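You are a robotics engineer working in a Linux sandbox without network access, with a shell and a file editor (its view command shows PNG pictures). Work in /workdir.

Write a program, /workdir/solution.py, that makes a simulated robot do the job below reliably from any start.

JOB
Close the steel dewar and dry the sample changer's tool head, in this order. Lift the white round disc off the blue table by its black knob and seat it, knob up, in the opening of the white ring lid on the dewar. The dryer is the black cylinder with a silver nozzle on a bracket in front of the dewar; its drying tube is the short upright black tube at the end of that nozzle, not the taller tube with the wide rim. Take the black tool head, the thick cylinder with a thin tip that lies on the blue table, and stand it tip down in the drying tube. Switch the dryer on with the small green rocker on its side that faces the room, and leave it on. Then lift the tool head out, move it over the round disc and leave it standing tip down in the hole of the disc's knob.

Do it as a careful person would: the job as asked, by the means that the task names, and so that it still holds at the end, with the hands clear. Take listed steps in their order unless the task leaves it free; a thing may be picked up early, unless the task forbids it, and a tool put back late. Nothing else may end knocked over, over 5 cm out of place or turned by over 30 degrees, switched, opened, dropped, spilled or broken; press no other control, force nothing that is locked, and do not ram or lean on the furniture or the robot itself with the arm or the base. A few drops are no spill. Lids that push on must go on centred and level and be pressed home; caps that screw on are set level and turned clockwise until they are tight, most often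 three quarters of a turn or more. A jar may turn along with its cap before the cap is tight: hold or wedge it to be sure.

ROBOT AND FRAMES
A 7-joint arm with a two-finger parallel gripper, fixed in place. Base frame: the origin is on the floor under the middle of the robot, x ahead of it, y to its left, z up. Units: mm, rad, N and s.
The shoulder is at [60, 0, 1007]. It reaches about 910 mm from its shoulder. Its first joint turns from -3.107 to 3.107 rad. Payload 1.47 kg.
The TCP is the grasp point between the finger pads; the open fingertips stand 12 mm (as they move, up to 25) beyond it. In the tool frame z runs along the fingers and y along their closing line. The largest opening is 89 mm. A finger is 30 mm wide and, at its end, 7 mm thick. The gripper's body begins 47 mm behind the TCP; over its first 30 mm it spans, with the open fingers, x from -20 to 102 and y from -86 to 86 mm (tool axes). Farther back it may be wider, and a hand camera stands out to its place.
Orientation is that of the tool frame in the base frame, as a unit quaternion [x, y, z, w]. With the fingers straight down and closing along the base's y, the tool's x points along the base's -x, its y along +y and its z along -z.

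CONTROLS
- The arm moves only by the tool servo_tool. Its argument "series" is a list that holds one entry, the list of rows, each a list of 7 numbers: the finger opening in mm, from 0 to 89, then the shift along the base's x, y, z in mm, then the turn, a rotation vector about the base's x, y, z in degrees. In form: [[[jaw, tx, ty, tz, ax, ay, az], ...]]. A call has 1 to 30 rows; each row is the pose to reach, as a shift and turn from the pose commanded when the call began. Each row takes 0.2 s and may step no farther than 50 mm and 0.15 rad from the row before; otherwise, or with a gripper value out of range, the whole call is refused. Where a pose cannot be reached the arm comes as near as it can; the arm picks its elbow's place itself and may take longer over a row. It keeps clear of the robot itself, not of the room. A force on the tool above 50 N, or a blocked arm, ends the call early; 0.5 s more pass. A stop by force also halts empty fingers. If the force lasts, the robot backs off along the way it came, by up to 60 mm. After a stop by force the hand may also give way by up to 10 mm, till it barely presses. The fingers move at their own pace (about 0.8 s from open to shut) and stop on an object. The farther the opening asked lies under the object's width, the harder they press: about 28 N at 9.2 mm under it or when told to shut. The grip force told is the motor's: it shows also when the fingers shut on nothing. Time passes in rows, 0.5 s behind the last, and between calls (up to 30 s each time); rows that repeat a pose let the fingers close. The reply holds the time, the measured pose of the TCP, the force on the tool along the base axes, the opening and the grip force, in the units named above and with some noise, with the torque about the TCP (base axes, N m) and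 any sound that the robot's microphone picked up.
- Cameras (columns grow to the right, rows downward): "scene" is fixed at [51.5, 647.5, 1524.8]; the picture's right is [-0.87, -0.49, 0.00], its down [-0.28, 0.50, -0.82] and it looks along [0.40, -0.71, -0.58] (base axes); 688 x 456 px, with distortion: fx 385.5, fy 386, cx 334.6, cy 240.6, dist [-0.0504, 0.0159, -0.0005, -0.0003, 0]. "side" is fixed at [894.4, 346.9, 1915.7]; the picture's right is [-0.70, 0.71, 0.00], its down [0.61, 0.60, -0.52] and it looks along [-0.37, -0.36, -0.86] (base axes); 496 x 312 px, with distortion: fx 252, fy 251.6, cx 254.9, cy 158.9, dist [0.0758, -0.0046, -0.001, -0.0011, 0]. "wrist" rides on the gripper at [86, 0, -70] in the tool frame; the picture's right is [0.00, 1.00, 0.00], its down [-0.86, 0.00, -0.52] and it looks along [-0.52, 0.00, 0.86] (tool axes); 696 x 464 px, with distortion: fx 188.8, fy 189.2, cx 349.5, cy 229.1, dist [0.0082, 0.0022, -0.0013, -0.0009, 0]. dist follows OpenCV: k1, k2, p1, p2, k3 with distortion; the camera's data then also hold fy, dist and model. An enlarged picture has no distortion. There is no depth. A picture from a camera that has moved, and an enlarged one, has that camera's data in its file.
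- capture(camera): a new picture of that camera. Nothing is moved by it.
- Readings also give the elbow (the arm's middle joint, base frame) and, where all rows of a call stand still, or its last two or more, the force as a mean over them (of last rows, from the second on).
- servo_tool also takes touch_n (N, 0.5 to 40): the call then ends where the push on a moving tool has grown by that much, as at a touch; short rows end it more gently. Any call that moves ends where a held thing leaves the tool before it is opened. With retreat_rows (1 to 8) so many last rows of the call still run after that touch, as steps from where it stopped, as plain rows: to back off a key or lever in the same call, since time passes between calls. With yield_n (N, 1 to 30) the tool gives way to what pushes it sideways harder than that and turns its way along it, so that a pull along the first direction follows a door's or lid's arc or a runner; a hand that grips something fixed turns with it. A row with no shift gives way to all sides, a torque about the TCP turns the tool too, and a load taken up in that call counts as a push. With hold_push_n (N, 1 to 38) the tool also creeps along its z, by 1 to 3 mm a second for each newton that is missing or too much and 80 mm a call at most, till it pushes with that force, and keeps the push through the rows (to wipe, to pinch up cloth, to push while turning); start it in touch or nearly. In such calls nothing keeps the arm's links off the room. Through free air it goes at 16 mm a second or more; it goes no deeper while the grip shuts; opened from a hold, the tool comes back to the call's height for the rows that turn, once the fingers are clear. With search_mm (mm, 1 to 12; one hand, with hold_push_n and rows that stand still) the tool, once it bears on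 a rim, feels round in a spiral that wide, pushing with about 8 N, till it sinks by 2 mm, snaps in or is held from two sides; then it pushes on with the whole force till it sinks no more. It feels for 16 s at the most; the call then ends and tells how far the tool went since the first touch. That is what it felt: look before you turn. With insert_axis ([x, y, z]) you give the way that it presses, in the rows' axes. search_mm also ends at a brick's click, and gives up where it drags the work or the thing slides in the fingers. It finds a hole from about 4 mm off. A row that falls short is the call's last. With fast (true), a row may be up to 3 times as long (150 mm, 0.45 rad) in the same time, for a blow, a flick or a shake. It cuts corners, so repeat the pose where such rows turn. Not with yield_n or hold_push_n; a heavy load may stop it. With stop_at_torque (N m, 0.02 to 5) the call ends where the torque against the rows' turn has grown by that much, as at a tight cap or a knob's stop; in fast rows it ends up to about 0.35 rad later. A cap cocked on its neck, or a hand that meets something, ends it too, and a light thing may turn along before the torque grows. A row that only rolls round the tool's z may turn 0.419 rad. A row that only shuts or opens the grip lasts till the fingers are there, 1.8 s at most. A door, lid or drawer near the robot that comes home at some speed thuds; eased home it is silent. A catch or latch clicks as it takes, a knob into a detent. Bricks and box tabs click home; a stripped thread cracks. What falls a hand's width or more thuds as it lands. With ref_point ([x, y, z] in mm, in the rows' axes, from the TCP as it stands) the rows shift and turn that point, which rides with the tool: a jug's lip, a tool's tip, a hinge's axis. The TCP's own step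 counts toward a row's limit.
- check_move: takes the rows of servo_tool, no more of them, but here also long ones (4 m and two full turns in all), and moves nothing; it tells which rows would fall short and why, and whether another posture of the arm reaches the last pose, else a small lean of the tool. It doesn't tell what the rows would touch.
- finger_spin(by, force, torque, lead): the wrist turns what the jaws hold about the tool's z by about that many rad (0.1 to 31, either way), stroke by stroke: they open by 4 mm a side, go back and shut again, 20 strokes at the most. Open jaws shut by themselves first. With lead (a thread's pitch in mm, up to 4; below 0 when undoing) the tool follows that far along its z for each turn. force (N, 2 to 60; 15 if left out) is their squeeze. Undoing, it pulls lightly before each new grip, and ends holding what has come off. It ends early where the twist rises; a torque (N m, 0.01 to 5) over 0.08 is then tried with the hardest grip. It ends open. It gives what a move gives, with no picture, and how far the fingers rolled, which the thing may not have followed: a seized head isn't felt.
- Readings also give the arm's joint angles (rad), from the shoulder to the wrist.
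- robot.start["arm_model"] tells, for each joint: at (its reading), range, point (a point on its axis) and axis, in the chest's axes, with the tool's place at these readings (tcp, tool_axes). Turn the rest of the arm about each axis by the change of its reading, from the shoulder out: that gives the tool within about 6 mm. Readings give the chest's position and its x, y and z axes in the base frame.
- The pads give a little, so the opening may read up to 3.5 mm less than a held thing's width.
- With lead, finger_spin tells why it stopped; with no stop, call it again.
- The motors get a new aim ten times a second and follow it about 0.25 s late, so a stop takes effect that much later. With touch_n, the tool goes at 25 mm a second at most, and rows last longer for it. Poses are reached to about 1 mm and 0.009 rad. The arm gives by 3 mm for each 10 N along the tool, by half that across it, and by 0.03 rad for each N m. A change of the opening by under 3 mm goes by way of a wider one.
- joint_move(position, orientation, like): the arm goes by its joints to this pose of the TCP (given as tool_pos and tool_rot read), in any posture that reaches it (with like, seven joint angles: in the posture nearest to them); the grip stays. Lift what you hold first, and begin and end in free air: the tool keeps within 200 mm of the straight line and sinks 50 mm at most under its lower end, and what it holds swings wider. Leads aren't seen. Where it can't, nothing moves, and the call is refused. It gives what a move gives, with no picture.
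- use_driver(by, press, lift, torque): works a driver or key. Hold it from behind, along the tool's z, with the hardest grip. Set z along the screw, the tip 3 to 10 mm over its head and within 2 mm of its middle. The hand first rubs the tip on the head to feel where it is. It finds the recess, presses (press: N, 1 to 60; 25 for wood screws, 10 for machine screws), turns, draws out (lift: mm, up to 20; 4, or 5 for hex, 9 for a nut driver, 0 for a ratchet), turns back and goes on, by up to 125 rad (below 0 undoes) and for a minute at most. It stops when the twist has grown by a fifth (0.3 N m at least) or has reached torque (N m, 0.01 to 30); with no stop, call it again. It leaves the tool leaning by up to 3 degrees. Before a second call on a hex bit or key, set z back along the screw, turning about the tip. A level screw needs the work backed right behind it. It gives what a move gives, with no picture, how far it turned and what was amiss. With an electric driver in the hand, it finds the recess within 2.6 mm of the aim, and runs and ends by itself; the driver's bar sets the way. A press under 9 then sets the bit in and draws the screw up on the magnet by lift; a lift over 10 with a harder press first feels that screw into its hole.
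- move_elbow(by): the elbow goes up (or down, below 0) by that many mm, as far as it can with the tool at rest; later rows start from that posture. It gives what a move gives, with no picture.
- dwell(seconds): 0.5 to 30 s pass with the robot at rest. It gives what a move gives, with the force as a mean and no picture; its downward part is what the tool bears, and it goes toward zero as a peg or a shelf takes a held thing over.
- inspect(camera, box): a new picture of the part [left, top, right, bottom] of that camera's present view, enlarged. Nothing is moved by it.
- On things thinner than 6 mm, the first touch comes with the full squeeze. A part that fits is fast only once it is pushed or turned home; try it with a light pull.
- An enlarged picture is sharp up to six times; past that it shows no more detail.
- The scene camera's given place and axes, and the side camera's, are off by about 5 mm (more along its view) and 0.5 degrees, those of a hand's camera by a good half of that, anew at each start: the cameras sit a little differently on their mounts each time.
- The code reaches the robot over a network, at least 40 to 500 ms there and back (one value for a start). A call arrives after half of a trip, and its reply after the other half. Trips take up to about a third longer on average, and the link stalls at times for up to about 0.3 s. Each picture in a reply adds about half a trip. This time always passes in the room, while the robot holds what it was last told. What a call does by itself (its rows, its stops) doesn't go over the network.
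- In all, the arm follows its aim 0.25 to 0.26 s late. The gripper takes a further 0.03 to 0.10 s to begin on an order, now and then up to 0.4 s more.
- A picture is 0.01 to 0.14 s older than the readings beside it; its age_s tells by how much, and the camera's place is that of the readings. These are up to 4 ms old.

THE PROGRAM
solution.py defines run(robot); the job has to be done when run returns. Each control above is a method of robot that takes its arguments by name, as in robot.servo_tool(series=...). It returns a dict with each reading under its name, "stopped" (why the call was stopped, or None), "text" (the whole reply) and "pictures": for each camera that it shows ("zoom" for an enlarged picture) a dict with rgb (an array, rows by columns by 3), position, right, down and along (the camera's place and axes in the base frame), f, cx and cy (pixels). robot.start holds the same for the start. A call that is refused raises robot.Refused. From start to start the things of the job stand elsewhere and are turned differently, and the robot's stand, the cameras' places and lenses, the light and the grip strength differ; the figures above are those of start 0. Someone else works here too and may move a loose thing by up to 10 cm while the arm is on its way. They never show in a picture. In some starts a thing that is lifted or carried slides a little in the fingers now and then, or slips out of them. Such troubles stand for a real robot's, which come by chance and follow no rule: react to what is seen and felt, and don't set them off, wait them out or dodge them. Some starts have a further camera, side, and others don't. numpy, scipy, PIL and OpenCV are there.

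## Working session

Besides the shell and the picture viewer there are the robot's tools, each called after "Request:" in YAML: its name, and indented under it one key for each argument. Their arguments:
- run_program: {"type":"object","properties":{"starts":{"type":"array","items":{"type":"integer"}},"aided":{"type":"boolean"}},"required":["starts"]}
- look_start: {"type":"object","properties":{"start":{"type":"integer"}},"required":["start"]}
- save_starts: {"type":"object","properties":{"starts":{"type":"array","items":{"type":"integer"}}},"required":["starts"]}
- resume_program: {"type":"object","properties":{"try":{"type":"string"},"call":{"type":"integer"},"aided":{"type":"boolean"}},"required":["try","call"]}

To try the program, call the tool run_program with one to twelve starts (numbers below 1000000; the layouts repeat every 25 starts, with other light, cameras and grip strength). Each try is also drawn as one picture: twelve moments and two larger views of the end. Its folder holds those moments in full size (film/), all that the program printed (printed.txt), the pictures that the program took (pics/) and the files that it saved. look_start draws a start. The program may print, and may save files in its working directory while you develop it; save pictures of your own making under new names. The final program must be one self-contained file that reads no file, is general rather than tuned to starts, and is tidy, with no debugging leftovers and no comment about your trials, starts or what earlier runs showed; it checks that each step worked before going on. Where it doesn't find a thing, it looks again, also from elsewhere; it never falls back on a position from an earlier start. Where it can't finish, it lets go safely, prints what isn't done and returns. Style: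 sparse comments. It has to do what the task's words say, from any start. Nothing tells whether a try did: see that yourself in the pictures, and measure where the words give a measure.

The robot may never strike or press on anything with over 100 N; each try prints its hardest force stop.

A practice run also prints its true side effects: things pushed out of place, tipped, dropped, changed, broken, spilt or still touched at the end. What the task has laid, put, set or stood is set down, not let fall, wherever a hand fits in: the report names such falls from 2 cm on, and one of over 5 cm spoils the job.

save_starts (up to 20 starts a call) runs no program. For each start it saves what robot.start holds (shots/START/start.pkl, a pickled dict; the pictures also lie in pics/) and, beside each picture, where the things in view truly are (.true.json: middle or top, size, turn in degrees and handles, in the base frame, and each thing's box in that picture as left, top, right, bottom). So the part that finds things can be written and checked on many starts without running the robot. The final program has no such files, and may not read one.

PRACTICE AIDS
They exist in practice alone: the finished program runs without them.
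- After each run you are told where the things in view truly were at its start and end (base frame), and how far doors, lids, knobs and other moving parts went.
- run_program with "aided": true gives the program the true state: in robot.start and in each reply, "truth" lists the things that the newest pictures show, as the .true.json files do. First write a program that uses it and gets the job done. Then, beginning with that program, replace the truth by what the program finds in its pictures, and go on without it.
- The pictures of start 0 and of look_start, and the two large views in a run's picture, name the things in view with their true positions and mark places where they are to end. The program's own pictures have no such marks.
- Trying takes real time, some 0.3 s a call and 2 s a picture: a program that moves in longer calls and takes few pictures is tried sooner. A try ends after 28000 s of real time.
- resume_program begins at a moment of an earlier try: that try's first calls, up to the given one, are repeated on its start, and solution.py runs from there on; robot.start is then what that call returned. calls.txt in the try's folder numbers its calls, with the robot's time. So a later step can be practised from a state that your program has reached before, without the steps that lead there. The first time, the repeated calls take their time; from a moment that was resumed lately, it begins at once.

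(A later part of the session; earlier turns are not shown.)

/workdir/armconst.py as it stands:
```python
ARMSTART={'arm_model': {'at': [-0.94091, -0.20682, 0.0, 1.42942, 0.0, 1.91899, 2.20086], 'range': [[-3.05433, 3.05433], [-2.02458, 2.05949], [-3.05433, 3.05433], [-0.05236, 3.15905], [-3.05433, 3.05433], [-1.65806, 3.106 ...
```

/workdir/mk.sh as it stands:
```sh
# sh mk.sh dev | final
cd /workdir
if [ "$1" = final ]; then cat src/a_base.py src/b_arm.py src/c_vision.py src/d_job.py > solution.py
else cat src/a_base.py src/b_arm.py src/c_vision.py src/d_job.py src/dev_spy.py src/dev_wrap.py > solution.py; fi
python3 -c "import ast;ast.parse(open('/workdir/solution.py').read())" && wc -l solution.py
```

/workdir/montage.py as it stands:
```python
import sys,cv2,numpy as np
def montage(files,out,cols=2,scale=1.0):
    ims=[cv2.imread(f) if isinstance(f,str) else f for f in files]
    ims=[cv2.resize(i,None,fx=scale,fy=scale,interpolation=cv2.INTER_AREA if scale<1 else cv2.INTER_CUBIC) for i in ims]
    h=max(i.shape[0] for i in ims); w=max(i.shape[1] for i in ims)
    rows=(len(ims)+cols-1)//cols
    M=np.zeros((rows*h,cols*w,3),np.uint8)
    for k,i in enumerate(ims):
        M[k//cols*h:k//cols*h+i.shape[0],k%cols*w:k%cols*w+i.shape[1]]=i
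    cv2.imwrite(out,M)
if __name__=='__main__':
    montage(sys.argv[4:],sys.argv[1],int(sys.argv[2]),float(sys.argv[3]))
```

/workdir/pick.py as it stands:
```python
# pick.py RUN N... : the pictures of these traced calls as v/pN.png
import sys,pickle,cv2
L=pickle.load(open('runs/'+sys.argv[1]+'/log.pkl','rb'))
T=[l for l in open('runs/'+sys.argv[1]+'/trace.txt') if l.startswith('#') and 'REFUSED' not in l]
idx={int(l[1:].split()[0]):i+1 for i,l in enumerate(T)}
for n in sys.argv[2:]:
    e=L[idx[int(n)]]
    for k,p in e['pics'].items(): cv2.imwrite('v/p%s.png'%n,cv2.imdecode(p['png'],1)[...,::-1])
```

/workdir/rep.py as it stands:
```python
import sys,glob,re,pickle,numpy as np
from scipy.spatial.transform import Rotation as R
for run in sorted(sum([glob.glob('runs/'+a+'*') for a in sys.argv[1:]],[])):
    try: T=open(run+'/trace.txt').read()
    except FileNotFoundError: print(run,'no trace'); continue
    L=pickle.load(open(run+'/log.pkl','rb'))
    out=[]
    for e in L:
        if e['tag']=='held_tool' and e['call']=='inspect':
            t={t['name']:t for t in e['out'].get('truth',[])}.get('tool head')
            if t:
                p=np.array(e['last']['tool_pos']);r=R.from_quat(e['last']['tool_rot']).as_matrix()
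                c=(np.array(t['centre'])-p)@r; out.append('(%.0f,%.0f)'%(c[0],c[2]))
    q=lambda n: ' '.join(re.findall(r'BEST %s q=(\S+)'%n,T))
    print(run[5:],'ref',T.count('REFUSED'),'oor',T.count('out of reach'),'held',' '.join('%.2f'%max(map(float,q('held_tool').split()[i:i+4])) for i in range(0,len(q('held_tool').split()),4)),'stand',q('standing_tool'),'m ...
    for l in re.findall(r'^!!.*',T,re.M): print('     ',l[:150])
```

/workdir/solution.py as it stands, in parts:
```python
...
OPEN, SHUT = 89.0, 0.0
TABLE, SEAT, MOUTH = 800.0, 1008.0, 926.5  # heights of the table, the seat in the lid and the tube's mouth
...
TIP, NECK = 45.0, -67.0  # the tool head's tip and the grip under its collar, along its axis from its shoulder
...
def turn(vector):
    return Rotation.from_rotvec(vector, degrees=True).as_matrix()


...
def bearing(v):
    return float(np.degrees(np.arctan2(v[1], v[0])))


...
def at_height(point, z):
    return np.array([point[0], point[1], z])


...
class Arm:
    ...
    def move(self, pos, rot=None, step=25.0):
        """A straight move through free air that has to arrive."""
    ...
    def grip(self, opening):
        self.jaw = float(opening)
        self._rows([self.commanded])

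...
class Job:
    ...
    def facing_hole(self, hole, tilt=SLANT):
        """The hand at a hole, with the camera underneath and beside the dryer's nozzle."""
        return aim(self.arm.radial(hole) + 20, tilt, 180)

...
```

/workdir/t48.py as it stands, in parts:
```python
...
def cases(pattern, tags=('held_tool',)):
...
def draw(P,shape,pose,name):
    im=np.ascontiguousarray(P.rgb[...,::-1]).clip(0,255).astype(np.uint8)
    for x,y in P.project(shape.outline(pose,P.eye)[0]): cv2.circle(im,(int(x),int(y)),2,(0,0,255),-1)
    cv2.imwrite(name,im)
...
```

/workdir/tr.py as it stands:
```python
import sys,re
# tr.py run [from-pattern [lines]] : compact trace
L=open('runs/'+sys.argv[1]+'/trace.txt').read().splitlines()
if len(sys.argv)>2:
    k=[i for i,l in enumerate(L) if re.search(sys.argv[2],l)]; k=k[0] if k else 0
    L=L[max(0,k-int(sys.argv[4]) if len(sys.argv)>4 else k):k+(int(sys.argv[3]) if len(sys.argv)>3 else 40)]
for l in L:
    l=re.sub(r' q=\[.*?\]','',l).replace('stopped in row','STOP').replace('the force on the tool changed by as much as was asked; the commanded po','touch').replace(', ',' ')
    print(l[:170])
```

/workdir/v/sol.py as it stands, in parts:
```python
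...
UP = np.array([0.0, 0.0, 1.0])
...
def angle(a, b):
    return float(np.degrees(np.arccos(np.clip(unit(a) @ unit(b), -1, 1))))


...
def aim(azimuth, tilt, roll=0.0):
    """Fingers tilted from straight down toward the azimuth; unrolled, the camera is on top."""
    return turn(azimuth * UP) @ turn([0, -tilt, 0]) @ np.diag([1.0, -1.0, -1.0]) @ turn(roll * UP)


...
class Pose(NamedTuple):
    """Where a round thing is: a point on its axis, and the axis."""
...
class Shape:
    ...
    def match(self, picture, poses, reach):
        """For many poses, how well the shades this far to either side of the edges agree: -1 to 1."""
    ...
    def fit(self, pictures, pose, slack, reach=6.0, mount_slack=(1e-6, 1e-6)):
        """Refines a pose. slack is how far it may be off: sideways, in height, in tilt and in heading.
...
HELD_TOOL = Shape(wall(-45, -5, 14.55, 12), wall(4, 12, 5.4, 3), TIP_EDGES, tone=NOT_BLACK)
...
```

Request:
run_program:
  starts: [30,31,32,34,38,40,41,42,43,45,46,48]
  aided: true

```text
start 30: the program ran to its end; ended at 264 s after 136 calls; force stops 0; side effects: none; picture: runs/066_start30/film.png
truly, at the start (base frame, mm): round disc middle [332.0, 603.0, 815.0], turned 52.0 degrees; ring lid seat top [528.0, 362.0, 1008.0], turned -45.0 degrees; tool head middle [56.0, 795.0, 825.0], turned -45.0 degrees; drying tube top [628.0, -84.0, 882.0], turned -45.0 degrees; disc port top [332.0, 603.0, 786.0], turned 52.0 degrees
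truly, at the end (base frame, mm): round disc middle [528.0, 361.0, 1023.0], turned -32.0 degrees; ring lid seat top [528.0, 362.0, 1008.0], turned -45.0 degrees; tool head middle [526.0, 355.0, 1086.0], turned 69.0 degrees; drying tube top [628.0, -84.0, 882.0], turned -45.0 degrees; disc port top [528.0, 361.0, 994.0], turned -32.0 degrees; ring lid middle [528.0, 362.0, 1005.0], turned -45.0 degrees; blue sample puck middle [600.0, 340.0, 862.0], turned -45.0 degrees
truly, parts that move: dryer switch turns from 12 (shut) to -12 (open) degrees: 12 at the start, -12 to 12 on the way, -12 at the end; red stop button slides from 0 (shut) to 5 (open) mm: 0 at the start, 0 to 0 on the way, 0 at the end; yellow cable tag turns from -70 (shut) to 70 (open) degrees: 0 at the start, 0 to 0 on the way, 0 at the end; cream cable tag turns from -70 (shut) to 70 (open) degrees: -0 at the start, -0 to -0 on the way, -0 at the end; goniometer turntable turns from -16 (shut) to 16 (open) degrees: 0 at the start, 0 to 0 on the way, 0 at the end; left mirror knob turns from -150 (shut) to 150 (open) degrees: 0 at the start, 0 to 0 on the way, 0 at the end; scan button slides from 0 (shut) to 3 (open) mm: -0 at the start, -0 to -0 on the way, -0 at the end; right mirror knob turns from -150 (shut) to 150 (open) degrees: 40 at the start, 40 to 40 on the way, 40 at the end
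The dewar is closed, the dryer is on and the tool head stands in the disc's knob.

start 31: the program ran to its end; ended at 365 s after 179 calls; force stops 0; side effects: none; picture: runs/066_start31/film.png
truly, at the start (base frame, mm): round disc middle [284.0, 627.0, 815.0], turned -123.0 degrees; ring lid seat top [563.0, 326.0, 1008.0], turned -45.0 degrees; tool head middle [91.0, 760.0, 825.0], turned -45.0 degrees; drying tube top [664.0, -119.0, 882.0], turned -45.0 degrees; disc port top [284.0, 627.0, 786.0], turned -123.0 degrees; ring lid middle [563.0, 326.0, 1005.0], turned -45.0 degrees
truly, at the end (base frame, mm): round disc middle [564.0, 325.0, 1023.0], turned 143.0 degrees; ring lid seat top [563.0, 326.0, 1008.0], turned -45.0 degrees; tool head middle [560.0, 321.0, 1086.0], turned 64.0 degrees; drying tube top [664.0, -119.0, 882.0], turned -45.0 degrees; disc port top [564.0, 325.0, 994.0], turned 143.0 degrees; ring lid middle [563.0, 326.0, 1005.0], turned -45.0 degrees; blue sample puck middle [636.0, 305.0, 862.0], turned -45.0 degrees
truly, parts that move: yellow cable tag turns from -70 (shut) to 70 (open) degrees: 0 at the start, 0 to 0 on the way, 0 at the end; dryer switch turns from 12 (shut) to -12 (open) degrees: 12 at the start, -12 to 12 on the way, -12 at the end; red stop button slides from 0 (shut) to 5 (open) mm: 0 at the start, 0 to 0 on the way, 0 at the end; cream cable tag turns from -70 (shut) to 70 (open) degrees: -0 at the start, -0 to -0 on the way, -0 at the end; right mirror knob turns from -150 (shut) to 150 (open) degrees: 40 at the start, 40 to 40 on the way, 40 at the end; goniometer turntable turns from -16 (shut) to 16 (open) degrees: 0 at the start, 0 to 0 on the way, 0 at the end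; left mirror knob turns from -150 (shut) to 150 (open) degrees: 0 at the start, 0 to 0 on the way, 0 at the end; scan button slides from 0 (shut) to 3 (open) mm: -0 at the start, -0 to -0 on the way, -0 at the end
Trying to stand the tool head in the drying tube: the tool head does not stand upright in the hole.
Trying to stand the tool head in the knob: the tool head's tip missed the hole.
The dewar is closed, the dryer is on and the tool head stands in the disc's knob.

start 32: the program ran to its end; ended at 290 s after 138 calls; force stops 0; side effects: none; picture: runs/066_start32/film.png
truly, at the start (base frame, mm): round disc middle [615.0, 272.0, 815.0], turned 84.0 degrees; ring lid seat top [629.0, -168.0, 1008.0], turned -90.0 degrees; tool head middle [602.0, 472.0, 825.0], turned -90.0 degrees; drying tube top [385.0, -553.0, 882.0], turned -90.0 degrees; dryer switch middle [347.0, -397.0, 863.0], turned to 12.0 degrees (shut 12.0, open -12.0); disc port top [615.0, 272.0, 786.0], turned 84.0 degrees
truly, at the end (base frame, mm): round disc middle [630.0, -167.0, 1023.0], turned -5.0 degrees; ring lid seat top [630.0, -166.0, 1008.0], turned -88.0 degrees; tool head middle [624.0, -167.0, 1086.0], turned 15.0 degrees; drying tube top [385.0, -553.0, 882.0], turned -90.0 degrees; dryer switch middle [347.0, -397.0, 863.0], turned to -12.0 degrees (shut 12.0, open -12.0); disc port top [630.0, -167.0, 994.0], turned -5.0 degrees; ring lid middle [630.0, -166.0, 1005.0], turned -88.0 degrees; blue sample puck middle [665.0, -234.0, 862.0], turned -90.0 degrees; yellow cable tag middle [631.0, 2.0, 825.0], turned to 0.0 degrees (shut -70.0, open 70.0)
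truly, parts that move: dryer switch turns from 12 (shut) to -12 (open) degrees: 12 at the start, -12 to 12 on the way, -12 at the end; yellow cable tag turns from -70 (shut) to 70 (open) degrees: 0 at the start, 0 to 0 on the way, 0 at the end; red stop button slides from 0 (shut) to 5 (open) mm: 0 at the start, 0 to 0 on the way, 0 at the end; goniometer turntable turns from -16 (shut) to 16 (open) degrees: 0 at the start, 0 to 0 on the way, 0 at the end; right mirror knob turns from -150 (shut) to 150 (open) degrees: 40 at the start, 40 to 40 on the way, 40 at the end; left mirror knob turns from -150 (shut) to 150 (open) degrees: 0 at the start, 0 to 0 on the way, 0 at the end; cream cable tag turns from -70 (shut) to 70 (open) degrees: -0 at the start, -0 to -0 on the way, -0 at the end; scan button slides from 0 (shut) to 3 (open) mm: -0 at the start, -0 to -0 on the way, -0 at the end
The dewar is closed, the dryer is on and the tool head stands in the disc's knob.

start 34: the program ran to its end; ended at 293 s after 143 calls; force stops 0; side effects: none; picture: runs/066_start34/film.png
truly, at the start (base frame, mm): round disc middle [271.0, 550.0, 815.0], turned 157.0 degrees; ring lid seat top [528.0, 291.0, 1008.0], turned -45.0 degrees; tool head middle [56.0, 724.0, 825.0], turned -45.0 degrees; drying tube top [628.0, -154.0, 882.0], turned -45.0 degrees; disc port top [271.0, 550.0, 786.0], turned 157.0 degrees; ring lid middle [528.0, 291.0, 1005.0], turned -45.0 degrees
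truly, at the end (base frame, mm): round disc middle [528.0, 290.0, 1023.0], turned 67.0 degrees; ring lid seat top [528.0, 291.0, 1008.0], turned -45.0 degrees; tool head middle [526.0, 285.0, 1086.0], turned 64.0 degrees; drying tube top [628.0, -154.0, 882.0], turned -45.0 degrees; disc port top [528.0, 290.0, 994.0], turned 67.0 degrees; ring lid middle [528.0, 291.0, 1005.0], turned -45.0 degrees
truly, parts that move: dryer switch turns from 12 (shut) to -12 (open) degrees: 12 at the start, -12 to 12 on the way, -12 at the end; red stop button slides from 0 (shut) to 5 (open) mm: 0 at the start, 0 to 0 on the way, 0 at the end; right mirror knob turns from -150 (shut) to 150 (open) degrees: 40 at the start, 40 to 40 on the way, 40 at the end; left mirror knob turns from -150 (shut) to 150 (open) degrees: 0 at the start, 0 to 0 on the way, 0 at the end; cream cable tag turns from -70 (shut) to 70 (open) degrees: -0 at the start, -0 to -0 on the way, -0 at the end; yellow cable tag turns from -70 (shut) to 70 (open) degrees: 0 at the start, 0 to 0 on the way, 0 at the end; goniometer turntable turns from -16 (shut) to 16 (open) degrees: 0 at the start, 0 to 0 on the way, 0 at the end; scan button slides from 0 (shut) to 3 (open) mm: -0 at the start, -0 to -0 on the way, -0 at the end
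Trying to stand the tool head in the drying tube: the tool head is not seen in the fingers.
The dewar is closed, the dryer is on and the tool head stands in the disc's knob.

start 38: the program ran to its end; ended at 322 s after 174 calls; force stops 0; side effects: none; picture: runs/066_start38/film.png
truly, at the start (base frame, mm): round disc middle [605.0, 170.0, 815.0], turned -171.0 degrees; ring lid seat top [629.0, -218.0, 1008.0], turned -90.0 degrees; tool head middle [602.0, 422.0, 825.0], turned -90.0 degrees; drying tube top [385.0, -604.0, 882.0], turned -90.0 degrees; dryer switch middle [347.0, -448.0, 863.0], turned to 12.0 degrees (shut 12.0, open -12.0); disc port top [605.0, 170.0, 786.0], turned -171.0 degrees; ring lid middle [629.0, -218.0, 1005.0], turned -90.0 degrees
truly, at the end (base frame, mm): round disc middle [628.0, -218.0, 1023.0], turned 103.0 degrees; ring lid seat top [629.0, -218.0, 1008.0], turned -90.0 degrees; tool head middle [630.0, -221.0, 1086.0], turned 123.0 degrees; drying tube top [385.0, -604.0, 882.0], turned -90.0 degrees; disc port top [628.0, -218.0, 994.0], turned 103.0 degrees; ring lid middle [629.0, -218.0, 1005.0], turned -90.0 degrees; cream cable tag middle [618.0, -54.0, 834.0], turned to -0.0 degrees (shut -70.0, open 70.0); yellow cable tag middle [631.0, -48.0, 825.0], turned to 0.0 degrees (shut -70.0, open 70.0)
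truly, parts that move: dryer switch turns from 12 (shut) to -12 (open) degrees: 12 at the start, -12 to 12 on the way, -12 at the end; cream cable tag turns from -70 (shut) to 70 (open) degrees: -0 at the start, -0 to -0 on the way, -0 at the end; yellow cable tag turns from -70 (shut) to 70 (open) degrees: 0 at the start, 0 to 0 on the way, 0 at the end; red stop button slides from 0 (shut) to 5 (open) mm: 0 at the start, 0 to 0 on the way, 0 at the end; left mirror knob turns from -150 (shut) to 150 (open) degrees: 0 at the start, 0 to 0 on the way, 0 at the end; right mirror knob turns from -150 (shut) to 150 (open) degrees: 40 at the start, 40 to 40 on the way, 40 at the end; goniometer turntable turns from -16 (shut) to 16 (open) degrees: 0 at the start, 0 to 0 on the way, 0 at the end; scan button slides from 0 (shut) to 3 (open) mm: -0 at the start, -0 to -0 on the way, -0 at the end
Trying to seat the disc in the lid: the knob is not between the fingers.
Trying to stand the tool head in the drying tube: the tool head did not come upright.
The dewar is closed, the dryer is on and the tool head stands in the disc's knob.

start 40: the program ran to its end; ended at 278 s after 138 calls; force stops 0; side effects: none; picture: runs/066_start40/film.png
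truly, at the start (base frame, mm): round disc middle [219.0, 515.0, 815.0], turned -140.0 degrees; ring lid seat top [493.0, 255.0, 1008.0], turned -45.0 degrees; tool head middle [21.0, 689.0, 825.0], turned -45.0 degrees; drying tube top [593.0, -190.0, 882.0], turned -45.0 degrees; dryer switch middle [456.0, -107.0, 863.0], turned to 12.0 degrees (shut 12.0, open -12.0); disc port top [219.0, 515.0, 786.0], turned -140.0 degrees; ring lid middle [493.0, 255.0, 1005.0], turned -45.0 degrees
truly, at the end (base frame, mm): round disc middle [492.0, 255.0, 1023.0], turned 129.0 degrees; ring lid seat top [493.0, 255.0, 1008.0], turned -45.0 degrees; tool head middle [489.0, 249.0, 1086.0], turned 62.0 degrees; drying tube top [593.0, -190.0, 882.0], turned -45.0 degrees; dryer switch middle [456.0, -107.0, 863.0], turned to -12.0 degrees (shut 12.0, open -12.0); disc port top [492.0, 255.0, 994.0], turned 129.0 degrees; ring lid middle [493.0, 255.0, 1005.0], turned -45.0 degrees
truly, parts that move: dryer switch turns from 12 (shut) to -12 (open) degrees: 12 at the start, -12 to 12 on the way, -12 at the end; red stop button slides from 0 (shut) to 5 (open) mm: 0 at the start, 0 to 0 on the way, 0 at the end; goniometer turntable turns from -16 (shut) to 16 (open) degrees: 0 at the start, 0 to 0 on the way, 0 at the end; right mirror knob turns from -150 (shut) to 150 (open) degrees: 40 at the start, 40 to 40 on the way, 40 at the end; left mirror knob turns from -150 (shut) to 150 (open) degrees: 0 at the start, 0 to 0 on the way, 0 at the end; cream cable tag turns from -70 (shut) to 70 (open) degrees: -0 at the start, -0 to -0 on the way, -0 at the end; yellow cable tag turns from -70 (shut) to 70 (open) degrees: 0 at the start, 0 to 0 on the way, 0 at the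 end; scan button slides from 0 (shut) to 3 (open) mm: -0 at the start, -0 to -0 on the way, -0 at the end
The dewar is closed, the dryer is on and the tool head stands in the disc's knob.

start 41: the program ran to its end; ended at 2080 s after 1019 calls; force stops 0; side effects: tool head on the floor; picture: runs/066_start41/film.png
truly, at the start (base frame, mm): round disc middle [266.0, 649.0, 815.0], turned 132.0 degrees; ring lid seat top [528.0, 362.0, 1008.0], turned -45.0 degrees; tool head middle [56.0, 795.0, 825.0], turned -45.0 degrees; drying tube top [628.0, -84.0, 882.0], turned -45.0 degrees; disc port top [266.0, 649.0, 786.0], turned 132.0 degrees
truly, at the end (base frame, mm): round disc middle [526.0, 360.0, 1023.0], turned 45.0 degrees; ring lid seat top [526.0, 360.0, 1008.0], turned -45.0 degrees; tool head middle [184.0, -211.0, 20.0], turned -44.0 degrees; drying tube top [628.0, -84.0, 882.0], turned -45.0 degrees; disc port top [526.0, 360.0, 994.0], turned 45.0 degrees
truly, parts that move: dryer switch turns from 12 (shut) to -12 (open) degrees: 12 at the start, 12 to 12 on the way, 12 at the end; red stop button slides from 0 (shut) to 5 (open) mm: 0 at the start, 0 to 0 on the way, 0 at the end; right mirror knob turns from -150 (shut) to 150 (open) degrees: 40 at the start, 40 to 40 on the way, 40 at the end; yellow cable tag turns from -70 (shut) to 70 (open) degrees: 0 at the start, 0 to 0 on the way, 0 at the end; goniometer turntable turns from -16 (shut) to 16 (open) degrees: 0 at the start, 0 to 0 on the way, 0 at the end; left mirror knob turns from -150 (shut) to 150 (open) degrees: 0 at the start, 0 to 0 on the way, 0 at the end; scan button slides from 0 (shut) to 3 (open) mm: -0 at the start, -0 to -0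 on the way, -0 at the end; cream cable tag turns from -70 (shut) to 70 (open) degrees: -0 at the start, -0 to -0 on the way, -0 at the end
Trying to stand the tool head in the drying tube: the tool head does not stand upright in the hole.
Trying to stand the tool head in the drying tube: the tool head is not to be found.
Trying to stand the tool head in the drying tube: the tool head is not to be found.
Trying to stand the tool head in the drying tube: the tool head is not to be found.
Trying to stand the tool head in the drying tube: the tool head is not to be found.
Trying to stand the tool head in the drying tube: the tool head is not to be found.
Trying to stand the tool head in the drying tube: the tool head is not to be found.
Trying to stand the tool head in the drying tube: the tool head is not to be found.
Trying to stand the tool head in the drying tube: the tool head is not to be found.
Trying to stand the tool head in the drying tube: the tool head is not to be found.
Trying to stand the tool head in the drying tube: the tool head is not to be found.
Trying to stand the tool head in the drying tube: the tool head is not to be found.
Trying to stand the tool head in the drying tube: the tool head is not to be found.
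Trying to stand the tool head in the drying tube: the tool head is not to be found.
Trying to stand the tool head in the drying tube: the tool head is not to be found.
Not done: stand the tool head in the drying tube; switch the dryer on; stand the tool head in the knob; take the hand clear

start 42: the program ran to its end; ended at 363 s after 197 calls; force stops 0; side effects: none; picture: runs/066_start42/film.png
truly, at the start (base frame, mm): round disc middle [641.0, 151.0, 815.0], turned -13.0 degrees; ring lid seat top [629.0, -168.0, 1008.0], turned -90.0 degrees; tool head middle [602.0, 472.0, 825.0], turned -90.0 degrees; drying tube top [385.0, -554.0, 882.0], turned -90.0 degrees; dryer switch middle [347.0, -398.0, 863.0], turned to 12.0 degrees (shut 12.0, open -12.0); disc port top [641.0, 151.0, 786.0], turned -13.0 degrees; ring lid middle [629.0, -168.0, 1005.0], turned -90.0 degrees
truly, at the end (base frame, mm): round disc middle [629.0, -167.0, 1023.0], turned -159.0 degrees; ring lid seat top [629.0, -168.0, 1008.0], turned -90.0 degrees; tool head middle [622.0, -169.0, 1086.0], turned 15.0 degrees; drying tube top [385.0, -554.0, 882.0], turned -90.0 degrees; disc port top [629.0, -167.0, 994.0], turned -159.0 degrees; ring lid middle [629.0, -168.0, 1005.0], turned -90.0 degrees; yellow cable tag middle [631.0, 2.0, 825.0], turned to 0.0 degrees (shut -70.0, open 70.0)
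truly, parts that move: dryer switch turns from 12 (shut) to -12 (open) degrees: 12 at the start, -12 to 12 on the way, -12 at the end; yellow cable tag turns from -70 (shut) to 70 (open) degrees: 0 at the start, 0 to 0 on the way, 0 at the end; red stop button slides from 0 (shut) to 5 (open) mm: 0 at the start, 0 to 0 on the way, 0 at the end; right mirror knob turns from -150 (shut) to 150 (open) degrees: 40 at the start, 40 to 40 on the way, 40 at the end; left mirror knob turns from -150 (shut) to 150 (open) degrees: 0 at the start, 0 to 0 on the way, 0 at the end; cream cable tag turns from -70 (shut) to 70 (open) degrees: -0 at the start, -0 to -0 on the way, -0 at the end; goniometer turntable turns from -16 (shut) to 16 (open) degrees: 0 at the start, 0 to 0 on the way, 0 at the end; scan button slides from 0 (shut) to 3 (open) mm: -0 at the start, -0 to -0 on the way, -0 at the end
Trying to seat the disc in the lid: the knob is not between the fingers.
Trying to seat the disc in the lid: a move was stopped: stopped in row 16: the held thing left the tool; the commanded pose is now the measured one.
Trying to seat the disc in the lid: a move was stopped: stopped in row 8: the held thing left the tool; the commanded pose is now the measured one.
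The dewar is closed, the dryer is on and the tool head stands in the disc's knob.

start 43: the program ran to its end; ended at 335 s after 183 calls; force stops 0; side effects: none; picture: runs/066_start43/film.png
truly, at the start (base frame, mm): round disc middle [225.0, 636.0, 815.0], turned -118.0 degrees; ring lid seat top [528.0, 362.0, 1008.0], turned -45.0 degrees; tool head middle [56.0, 795.0, 825.0], turned -45.0 degrees; drying tube top [628.0, -84.0, 882.0], turned -45.0 degrees; dryer switch middle [491.0, 0.0, 863.0], turned to 12.0 degrees (shut 12.0, open -12.0); disc port top [225.0, 636.0, 786.0], turned -118.0 degrees
truly, at the end (base frame, mm): round disc middle [528.0, 361.0, 1023.0], turned 129.0 degrees; ring lid seat top [528.0, 362.0, 1008.0], turned -45.0 degrees; tool head middle [526.0, 353.0, 1086.0], turned 64.0 degrees; drying tube top [628.0, -84.0, 882.0], turned -45.0 degrees; dryer switch middle [491.0, 0.0, 863.0], turned to -12.0 degrees (shut 12.0, open -12.0); disc port top [528.0, 361.0, 994.0], turned 129.0 degrees; ring lid middle [528.0, 362.0, 1005.0], turned -45.0 degrees
truly, parts that move: dryer switch turns from 12 (shut) to -12 (open) degrees: 12 at the start, -12 to 12 on the way, -12 at the end; yellow cable tag turns from -70 (shut) to 70 (open) degrees: 0 at the start, 0 to 0 on the way, 0 at the end; red stop button slides from 0 (shut) to 5 (open) mm: 0 at the start, 0 to 0 on the way, 0 at the end; left mirror knob turns from -150 (shut) to 150 (open) degrees: 0 at the start, 0 to 0 on the way, 0 at the end; right mirror knob turns from -150 (shut) to 150 (open) degrees: 40 at the start, 40 to 40 on the way, 40 at the end; goniometer turntable turns from -16 (shut) to 16 (open) degrees: 0 at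 the start, 0 to 0 on the way, 0 at the end; scan button slides from 0 (shut) to 3 (open) mm: -0 at the start, -0 to -0 on the way, -0 at the end
Trying to seat the disc in the lid: the knob slid in the fingers.
Trying to seat the disc in the lid: the knob is not between the fingers.
Trying to stand the tool head in the drying tube: the tool head slid in the fingers.
The dewar is closed, the dryer is on and the tool head stands in the disc's knob.

start 45: the program ran to its end; ended at 284 s after 136 calls; force stops 0; side effects: none; picture: runs/066_start45/film.png
truly, at the start (base frame, mm): round disc middle [395.0, 528.0, 815.0], turned -51.0 degrees; ring lid seat top [599.0, 291.0, 1008.0], turned -45.0 degrees; tool head middle [127.0, 725.0, 825.0], turned -45.0 degrees; drying tube top [699.0, -154.0, 882.0], turned -45.0 degrees; dryer switch middle [562.0, -71.0, 863.0], turned to 12.0 degrees (shut 12.0, open -12.0); disc port top [395.0, 528.0, 786.0], turned -51.0 degrees; ring lid middle [599.0, 291.0, 1005.0], turned -45.0 degrees; cream cable tag middle [475.0, 399.0, 834.0], turned to -0.0 degrees (shut -70.0, open 70.0); yellow cable tag middle [480.0, 413.0, 825.0], turned to 0.0 degrees (shut -70.0, open 70.0)
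truly, at the end (base frame, mm): round disc middle [598.0, 290.0, 1023.0], turned -137.0 degrees; ring lid seat top [599.0, 291.0, 1008.0], turned -45.0 degrees; tool head middle [596.0, 285.0, 1086.0], turned 60.0 degrees; drying tube top [699.0, -154.0, 882.0], turned -45.0 degrees; disc port top [598.0, 290.0, 994.0], turned -137.0 degrees; ring lid middle [599.0, 291.0, 1005.0], turned -45.0 degrees; blue sample puck middle [671.0, 270.0, 862.0], turned -45.0 degrees
truly, parts that move: dryer switch turns from 12 (shut) to -12 (open) degrees: 12 at the start, -12 to 12 on the way, -12 at the end; cream cable tag turns from -70 (shut) to 70 (open) degrees: -0 at the start, -0 to -0 on the way, -0 at the end; yellow cable tag turns from -70 (shut) to 70 (open) degrees: 0 at the start, 0 to 0 on the way, 0 at the end; red stop button slides from 0 (shut) to 5 (open) mm: 0 at the start, 0 to 0 on the way, 0 at the end; right mirror knob turns from -150 (shut) to 150 (open) degrees: 40 at the start, 40 to 40 on the way, 40 at the end; goniometer turntable turns from -16 (shut) to 16 (open) degrees: 0 at the start, 0 to 0 on the way, 0 at the end; left mirror knob turns from -150 (shut) to 150 (open) degrees: 0 at the start, 0 to 0 on the way, 0 at the end; scan button slides from 0 (shut) to 3 (open) mm: -0 at the start, -0 to -0 on the way, -0 at the end
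The dewar is closed, the dryer is on and the tool head stands in the disc's knob.

start 46: the program ran to its end; ended at 279 s after 138 calls; force stops 0; side effects: none; picture: runs/066_start46/film.png
truly, at the start (base frame, mm): round disc middle [642.0, 160.0, 815.0], turned 176.0 degrees; ring lid seat top [629.0, -218.0, 1008.0], turned -90.0 degrees; tool head middle [602.0, 422.0, 825.0], turned -90.0 degrees; drying tube top [385.0, -604.0, 882.0], turned -90.0 degrees; dryer switch middle [347.0, -448.0, 863.0], turned to 12.0 degrees (shut 12.0, open -12.0); disc port top [642.0, 160.0, 786.0], turned 176.0 degrees
truly, at the end (base frame, mm): round disc middle [628.0, -219.0, 1023.0], turned 87.0 degrees; ring lid seat top [629.0, -218.0, 1008.0], turned -90.0 degrees; tool head middle [622.0, -220.0, 1086.0], turned 10.0 degrees; drying tube top [385.0, -604.0, 882.0], turned -90.0 degrees; disc port top [628.0, -219.0, 994.0], turned 87.0 degrees; ring lid middle [629.0, -218.0, 1005.0], turned -90.0 degrees; cream cable tag middle [618.0, -54.0, 834.0], turned to -0.0 degrees (shut -70.0, open 70.0); yellow cable tag middle [631.0, -48.0, 825.0], turned to 0.0 degrees (shut -70.0, open 70.0)
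truly, parts that move: dryer switch turns from 12 (shut) to -12 (open) degrees: 12 at the start, -12 to 12 on the way, -12 at the end; cream cable tag turns from -70 (shut) to 70 (open) degrees: -0 at the start, -0 to -0 on the way, -0 at the end; yellow cable tag turns from -70 (shut) to 70 (open) degrees: 0 at the start, 0 to 0 on the way, 0 at the end; red stop button slides from 0 (shut) to 5 (open) mm: 0 at the start, 0 to 0 on the way, 0 at the end; goniometer turntable turns from -16 (shut) to 16 (open) degrees: 0 at the start, 0 to 0 on the way, 0 at the end; right mirror knob turns from -150 (shut) to 150 (open) degrees: 40 at the start, 40 to 40 on the way, 40 at the end; left mirror knob turns from -150 (shut) to 150 (open) degrees: 0 at the start, 0 to 0 on the way, 0 at the end; scan button slides from 0 (shut) to 3 (open) mm: -0 at the start, -0 to -0 on the way, -0 at the end
The dewar is closed, the dryer is on and the tool head stands in the disc's knob.

start 48: the program ran to its end; ended at 320 s after 157 calls; force stops 0; side effects: none; picture: runs/066_start48/film.png
truly, at the start (base frame, mm): round disc middle [684.0, 252.0, 815.0], turned -8.0 degrees; ring lid seat top [679.0, -168.0, 1008.0], turned -90.0 degrees; tool head middle [652.0, 472.0, 825.0], turned -90.0 degrees; drying tube top [435.0, -554.0, 882.0], turned -90.0 degrees; dryer switch middle [397.0, -398.0, 863.0], turned to 12.0 degrees (shut 12.0, open -12.0); disc port top [684.0, 252.0, 786.0], turned -8.0 degrees
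truly, at the end (base frame, mm): round disc middle [679.0, -168.0, 1023.0], turned -119.0 degrees; ring lid seat top [679.0, -168.0, 1008.0], turned -90.0 degrees; tool head middle [673.0, -170.0, 1086.0], turned 16.0 degrees; drying tube top [435.0, -554.0, 882.0], turned -90.0 degrees; dryer switch middle [397.0, -398.0, 863.0], turned to -12.0 degrees (shut 12.0, open -12.0); disc port top [679.0, -168.0, 994.0], turned -119.0 degrees; ring lid middle [679.0, -168.0, 1005.0], turned -90.0 degrees; blue sample puck middle [715.0, -234.0, 862.0], turned -90.0 degrees
truly, parts that move: dryer switch turns from 12 (shut) to -12 (open) degrees: 12 at the start, -12 to 12 on the way, -12 at the end; red stop button slides from 0 (shut) to 5 (open) mm: 0 at the start, 0 to 0 on the way, 0 at the end; left mirror knob turns from -150 (shut) to 150 (open) degrees: 0 at the start, 0 to 0 on the way, 0 at the end; right mirror knob turns from -150 (shut) to 150 (open) degrees: 40 at the start, 40 to 40 on the way, 40 at the end; cream cable tag turns from -70 (shut) to 70 (open) degrees: -0 at the start, -0 to -0 on the way, -0 at the end; yellow cable tag turns from -70 (shut) to 70 (open) degrees: 0 at the start, 0 to 0 on the way, 0 at the end; goniometer turntable turns from -16 (shut) to 16 (open) degrees: 0 at the start, 0 to 0 on the way, 0 at the end; scan button slides from 0 (shut) to 3 (open) mm: -0 at the start, -0 to -0 on the way, -0 at the end
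Trying to seat the disc in the lid: a move was stopped: stopped in row 6: the held thing left the tool; the commanded pose is now the measured one.
The dewar is closed, the dryer is on and the tool head stands in the disc's knob.
```

```bash
cd /workdir; python3 rep.py 066 | cut -c1-170 | grep -v "not to be found"; python3 tr.py 066_start41 roll_tool 48 | sed 's/| round disc[^|]*|/|/' | cut -c1-160
```

```text
066_start30 ref 0 oor 0 held 0.98 0.93 0.90 stand 0.86 0.88 0.72 meas min 0.73 (21,11) (20,12) (20,3)
066_start31 ref 0 oor 0 held 0.98 0.89 0.88 0.84 0.95 stand 0.91 0.92 0.84 0.86 0.72 meas min 0.70 (20,9) (34,-34) (19,2) (20,3) (20,4)
      !! stand_tool after call 86: the tool head does not stand upright in the hole
      !! stand_tool after call 157: the tool head's tip missed the hole
066_start32 ref 0 oor 0 held 0.98 0.95 0.93 stand 0.88 0.89 0.83 meas min 0.64 (20,10) (20,11) (22,3)
066_start34 ref 0 oor 0 held 0.98 0.43 0.89 0.88 stand 0.84 0.86 0.73 meas min 0.73 (20,10) (39,-34) (38,-34) (21,3)
      !! stand_tool after call 72: the tool head is not seen in the fingers
066_start38 ref 0 oor 0 held 0.98 0.98 0.95 0.86 stand 0.81 0.83 0.83 meas min 0.00 (20,9) (17,17) (18,16) (23,8)
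      !! seat_disc after call 28: the knob is not between the fingers
      !! stand_tool after call 80: the tool head did not come upright
066_start40 ref 0 oor 0 held 0.98 0.97 0.93 stand 0.83 0.84 0.78 meas min 0.66 (19,11) (20,11) (19,5)
066_start41 ref 0 oor 0 held 0.98 0.79 stand 0.22 0.34 0.17 0.20 0.30 0.16 0.22 0.34 0.20 0.23 0.33 0.20 0.18 0.28 0.20 0.20 0.34 0.19 0.22 0.31 0.16 0.22 0.31 0.20 0.22 
      !! stand_tool after call 92: the tool head does not stand upright in the hole
066_start42 ref 0 oor 0 held 0.98 0.96 0.90 stand 0.83 0.86 0.78 meas min 0.00 (20,9) (28,3) (25,3)
      !! seat_disc after call 28: the knob is not between the fingers
      !! seat_disc after call 51: a move was stopped: stopped in row 16: the held thing left the tool; the commanded pose is now the measured one
      !! seat_disc after call 73: a move was stopped: stopped in row 8: the held thing left the tool; the commanded pose is now the measured one
066_start43 ref 0 oor 0 held 0.98 0.95 0.88 0.91 stand 0.81 0.80 0.75 meas min 0.00 (19,12) (21,12) (24,11) (23,3)
      !! seat_disc after call 32: the knob slid in the fingers
      !! seat_disc after call 48: the knob is not between the fingers
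      !! stand_tool after call 112: the tool head slid in the fingers
066_start45 ref 0 oor 0 held 0.98 0.95 0.97 stand 0.86 0.88 0.80 meas min 0.71 (19,10) (19,10) (18,4)
066_start46 ref 0 oor 0 held 0.98 0.88 0.93 stand 0.89 0.91 0.80 meas min 0.72 (19,9) (24,8) (23,2)
066_start48 ref 0 oor 0 held 0.98 0.98 0.97 stand 0.89 0.88 0.75 meas min 0.65 (20,11) (24,11) (24,4)
      !! seat_disc after call 34: a move was stopped: stopped in row 6: the held thing left the tool; the commanded pose is now the measured one
>> roll_tool
#61 servo t=168 p=[100.8 777.4 844.4] F=[-0.2 -0.4 -4.5] o=29.2  
#62 dwell t=169 p=[101.0 777.3 844.5] F=[0.2 1.0 -3.8] o=29.2  
#63 inspect held_tool | tool head [105.0 798.0 838.0] t83 y-137.0
      BEST held_tool q=0.98 [61.0 -0.3 34.5] tilt 67.3 az 0
      BEST held_tool q=0.98 [61.0 -0.3 34.5] tilt 67.3 az 0
      BEST held_tool q=0.98 [61.0 -0.3 34.6] tilt 67.3 az 0
      BEST held_tool q=0.93 [61.0 -0.3 34.6] tilt 67.3 az 0
#64 joint t=174 p=[102.5 777.4 853.9] F=[-0.5 0.4 -3.9] o=29.2  
#65 servo t=178 p=[103.3 778.9 973.4] F=[0.2 0.2 -3.4] o=29.2  
>> carry_tool
#66 servo t=180 p=[102.4 780.4 1014.0] F=[0.3 -0.1 -4.8] o=29.2  
#67 joint t=183 p=[102.8 778.5 1199.9] F=[-0.4 0.1 -5.4] o=32.2  
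#68 joint t=186 p=[587.5 433.4 1215.3] F=[-0.5 0.1 -4.0] o=32.2  
#69 joint t=188 p=[627.9 -85.4 1200.4] F=[0.2 -0.7 -3.3] o=32.2  
#70 joint t=191 p=[628.4 -82.1 1093.2] F=[0.8 -0.2 -4.1] o=32.2  
>> insert_tool
#71 dwell t=192 p=[628.4 -82.3 1092.9] F=[0.2 0.3 -4.8] o=32.2  
#72 inspect held_tool | tool head [596.0 -89.0 1052.0] t2 y23.0
      BEST held_tool q=0.79 [84.6 2.0 -38.3] tilt 82.9 az 1
      BEST held_tool q=0.79 [84.6 2.0 -38.4] tilt 82.8 az 1
      BEST held_tool q=0.54 [83.2 -0.5 -26.2] tilt 72.7 az 2
      BEST held_tool q=0.30 [90.6 -13.0 39.6] tilt 83.8 az -4
#73 servo t=198 p=[672.1 -73.5 1066.8] F=[-1.2 0.3 -3.2] o=32.2  
#74 dwell t=199 p=[671.9 -73.8 1066.9] F=[1.3 0.4 -3.9] o=32.2  
#75 inspect still_holds | tool head [637.0 -82.0 1028.0] t5 y23.0
      STILL q=0.76
#76 servo t=202 p=[678.5 -73.6 1042.3] F=[0.7 0.3 -4.6] o=32.2  
#77 dwell t=203 p=[678.6 -73.3 1042.4] F=[0.0 -0.2 -4.0] o=32.2  
#78 inspect still_holds | tool head [641.0 -82.0 1006.0] t9 y23.0
      STILL q=0.86
#79 servo t=207 p=[668.3 -75.5 1014.4] F=[0.3 0.0 -4.3] o=32.2  
>> release_tool
#80 servo t=208 p=[668.4 -75.3 1014.8] F=[-0.6 -0.4 0.8] o=34.9  
#81 servo t=210 p=[668.4 -75.3 1014.6] F=[-1.2 0.1 -0.3] o=34.9  
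#82 servo t=211 p=[668.3 -75.4 1014.6] F=[0.0 -0.9 -0.1] o=88.3  
#83 servo t=214 p=[652.4 -77.8 994.8] F=[0.1 0.2 -0.7] o=88.3  
#84 dwell t=215 p=[652.5 -77.8 994.9] F=[-1.3 0.4 -0.4] o=88.3  
#85 servo t=217 p=[594.2 -88.4 1017.3] F=[0.8 -0.2 -4.1] o=88.3  
#86 servo t=219 p=[552.0 -46.8 1062.1] F=[-1.0 0.1 0.1] o=88.3  ['heard: thud thud thud']
>> view_standing_tool
#87 servo t=220 p=[552.3 -46.9 1062.0] F=[-0.5 0.6 0.2] o=88.3  
#88 inspect standing_tool | tool head [181.0 -208.0 20.0] t83 y-44.0
      BEST standing_tool q=0.22 [630.7 -92.1 931.3] tilt 17.9 az 156
#89 servo t=223 p=[549.1 -23.1 1061.6] F=[1.0 0.2 -0.5] o=88.3  
#90 inspect standing_tool | tool head [184.0 -211.0 20.0] t83 y-44.0
      BEST standing_tool q=0.34 [631.3 -85.5 928.3] tilt 10.3 az -7
#91 servo t=225 p=[539.7 -50.3 1093.1] F=[-0.4 -0.1 0.1] o=88.3  
```

```bash
cd /workdir && python3 pick.py 066_start41 72 75 78 88 && ls runs/066_start41/film | head -20 && python3 montage.py v/m.png 2 0.9 v/p72.png v/p75.png v/p78.png v/p88.png; sed -n 70,88p runs/066_start41/calls.txt | tr '\n' ';'
```

```text
00_0s.png
01_58s.png
02_126s.png
03_212s.png
04_331s.png
05_511s.png
06_707s.png
07_930s.png
08_1152s.png
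09_1420s.png
10_1755s.png
11_2080s.png
70 190.8 s joint_move;71 192.3 s dwell;72 192.8 s inspect;73 197.5 s servo_tool;74 199.0 s dwell;75 199.4 s inspect;76 201.6 s servo_tool;77 203.1 s dwell;78 203.5 s inspect;79 206.7 s servo_tool;80 208.5 s servo_tool;81 209.6 s servo_tool;82 211.3 s servo_tool;83 213.6 s servo_tool;84 215.3 s dwell;85 217.2 s servo_tool;86 218.9 s servo_tool;87 220.1 s servo_tool;88 220.5 s inspect;
```

View /workdir/v/m.png

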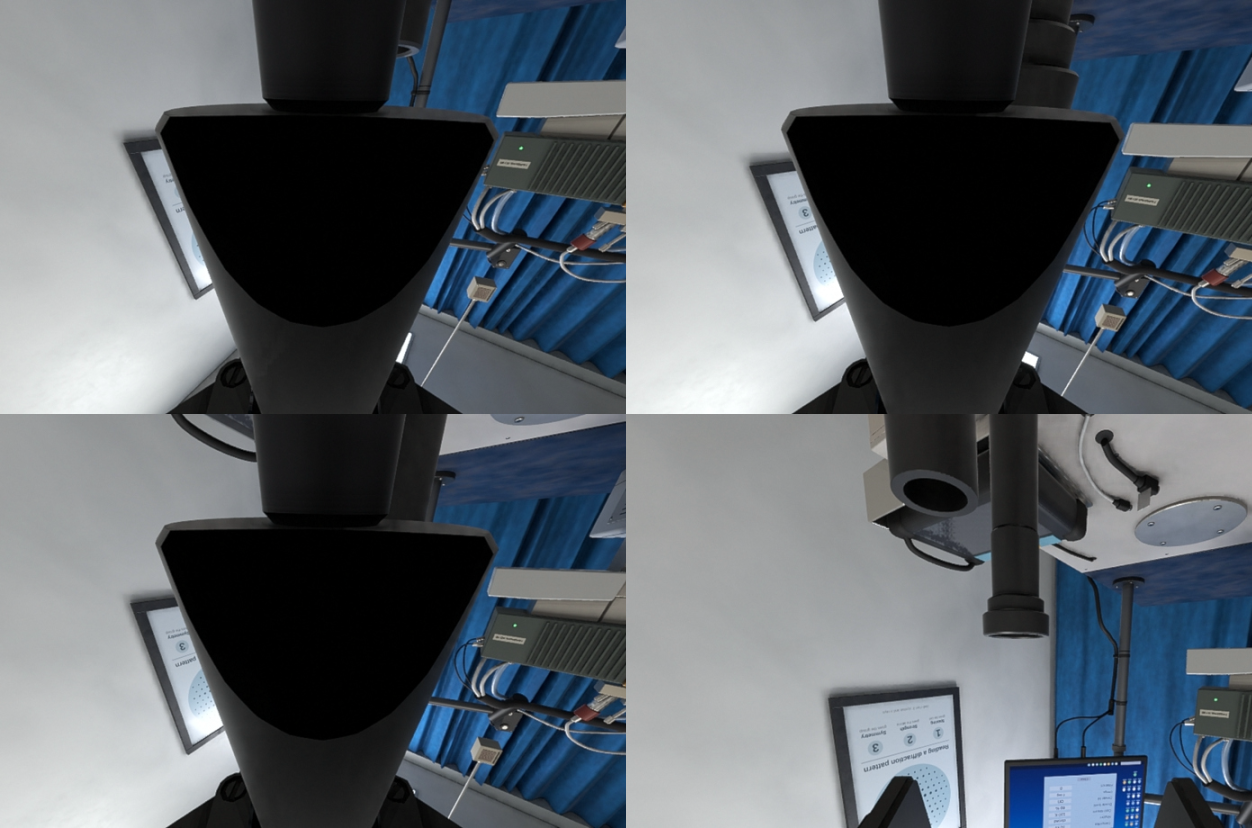

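```bash
cd /workdir && sh mk.sh final && cp solution.py v/sol.py && cat > t64.py <<'E'
from t48 import *
for run,k,P,c,o,rot,t in cases('066_start41'):
    if c[2]>-20: continue
    print(k,c,P.eye,P.axes[2],P.focal,P.middle)
    for i,(sl,org) in enumerate(((83,[84.6,2,-38.3]),(96,[84.6,2,-38.3]),(90,[84.6,2,-38.3]))):
        p=Pose(np.array(org,float),aim(0,180-sl)[:,2])
        f,q,_=HELD_TOOL.fit([P],p,(20,20,10,10),3.5)
        print(sl,'match %.2f'%HELD_TOOL.match(P,Pose(p.origin[None],p.axis[None]),2.5)[0],q,f.origin.round(1),angle(f.axis,UP))
        draw(P,HELD_TOOL,p,'v/o%d.png'%i)
E
python3 t64.py; python3 montage.py v/m.png 2 0.9 v/o0.png v/o1.png; cat src/exp24.py src/exp25.py src/exp26.py
```

```text
991 solution.py
72 [ 37.98819192   0.21661715 -36.39107516] [ 84.60559733   1.28131822 -64.19074474] [-0.52478476 -0.00326898  0.85122868] [245. 245.] [350.9 290.5]
83 match 0.40 0.5418719211822661 [ 85.1   2.4 -36.6] 89.76239910074362
96 match 0.28 0.7635467980295567 [ 85.1   2.  -37.5] 94.35927508215903
90 match 0.35 0.8128078817733991 [ 84.6   2.  -38.3] 97.13625970221646

def _run(robot):
    robot.start['pictures'] = robot.capture(camera='wrist')['pictures']
    job = Job(robot); arm = job.arm; eye = job.eye
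    job.lid = np.array([528.8, 290.5, 1008.0]); job.tube = np.array([628.6, -154.6, 926.9]); job.along_table = bearing(job.lid - job.tube) + 32.3
    job.knob = at_height(job.lid, SEAT + KNOB_TOP)
    eye.error = np.array([-3.83, -0.67, -3.57, -0.24, -0.23, -0.14]); arm.jaw = SHUT
    print(job.attempt(job.WHICH, 4))

def _run(robot):
    arm = Arm(robot); arm.jaw = SHUT
    goal = np.array(GOAL['position']), Rotation.from_quat(GOAL['orientation']).as_matrix()
    p0, r0 = arm.pos, arm.rot; tw = turn_vector(goal[1] @ r0.T); N = 10
    for k in range(1, N + 1):
        st = arm.line(p0 + (goal[0] - p0) * k / N, turn(tw * k / N) @ r0)
        print(k, arm.state['t'], arm.pos.round(), 'g', (-arm.rot[2]).round(2), arm.opening, arm.state['gripper_force'], arm.state['ft_force'], arm.state['ft_torque'], st or '')
        if st: break

def _run(robot):
    o = robot.joint_move(**GOAL)
    print(o['t'], o['tool_pos'], o['opening'], o['gripper_force'], o['stopped'])
```

View /workdir/v/m.png

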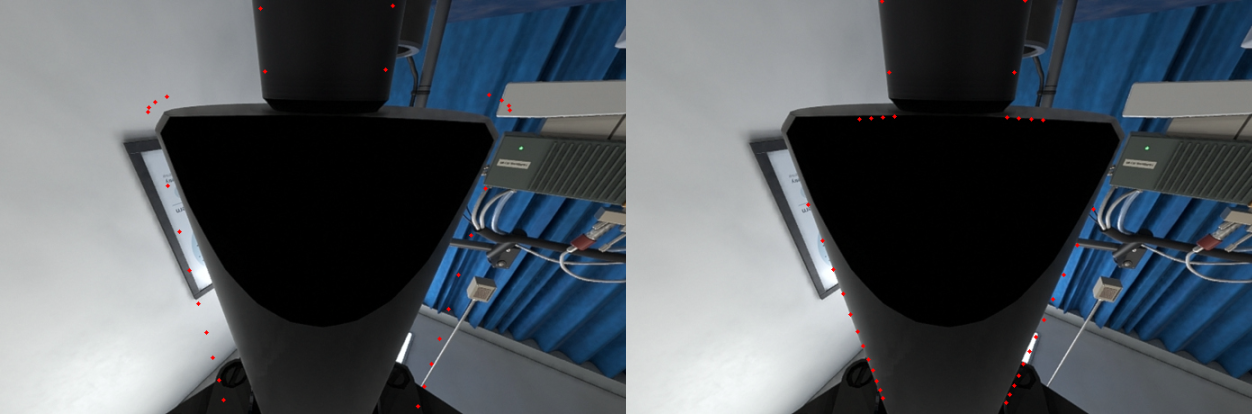

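```bash
cd /workdir && cat > src/exp30.py <<'E'

def _run(robot):
    o = robot.dwell(seconds=0.5); c = robot.capture(camera='wrist')
    robot.start = {**robot.start, **o, 'pictures': c['pictures']}
    job = Job(robot); arm = job.arm; T = robot.truth; arm.jaw = SHUT
    hole = np.array([628.4, -84.0, MOUTH]); rot = job.facing_hole(hole)
    def state(tag):
        robot.capture(camera='wrist'); t = T['tool head']
        print(tag, ((arm.pos - hole) @ turn(bearing(rot[:, 2]) * UP)).round(0), 'tilt %.0f' % angle(arm.rot[:, 2], -UP), arm.opening, arm.state['ft_force'], '| tool', ((np.array(t['centre']) - hole) @ turn(bearing(rot[:, 2]) * UP)).round(0), 't', t['tilt'])
    state('in'); arm.grip(35); state('loose'); arm.grip(OPEN); state('open')
    arm.move(at_height(arm.pos - 17 * rot[:, 2], hole[2] - NECK), rot, step=4); state('ducked')
    for k in range(4):
        arm.move(arm.pos - 15 * rot[:, 2], step=15); state('back')
E
sh mk.sh dev; cat armconst.py src/exp30.py >> solution.py
```

```text
1064 solution.py
```

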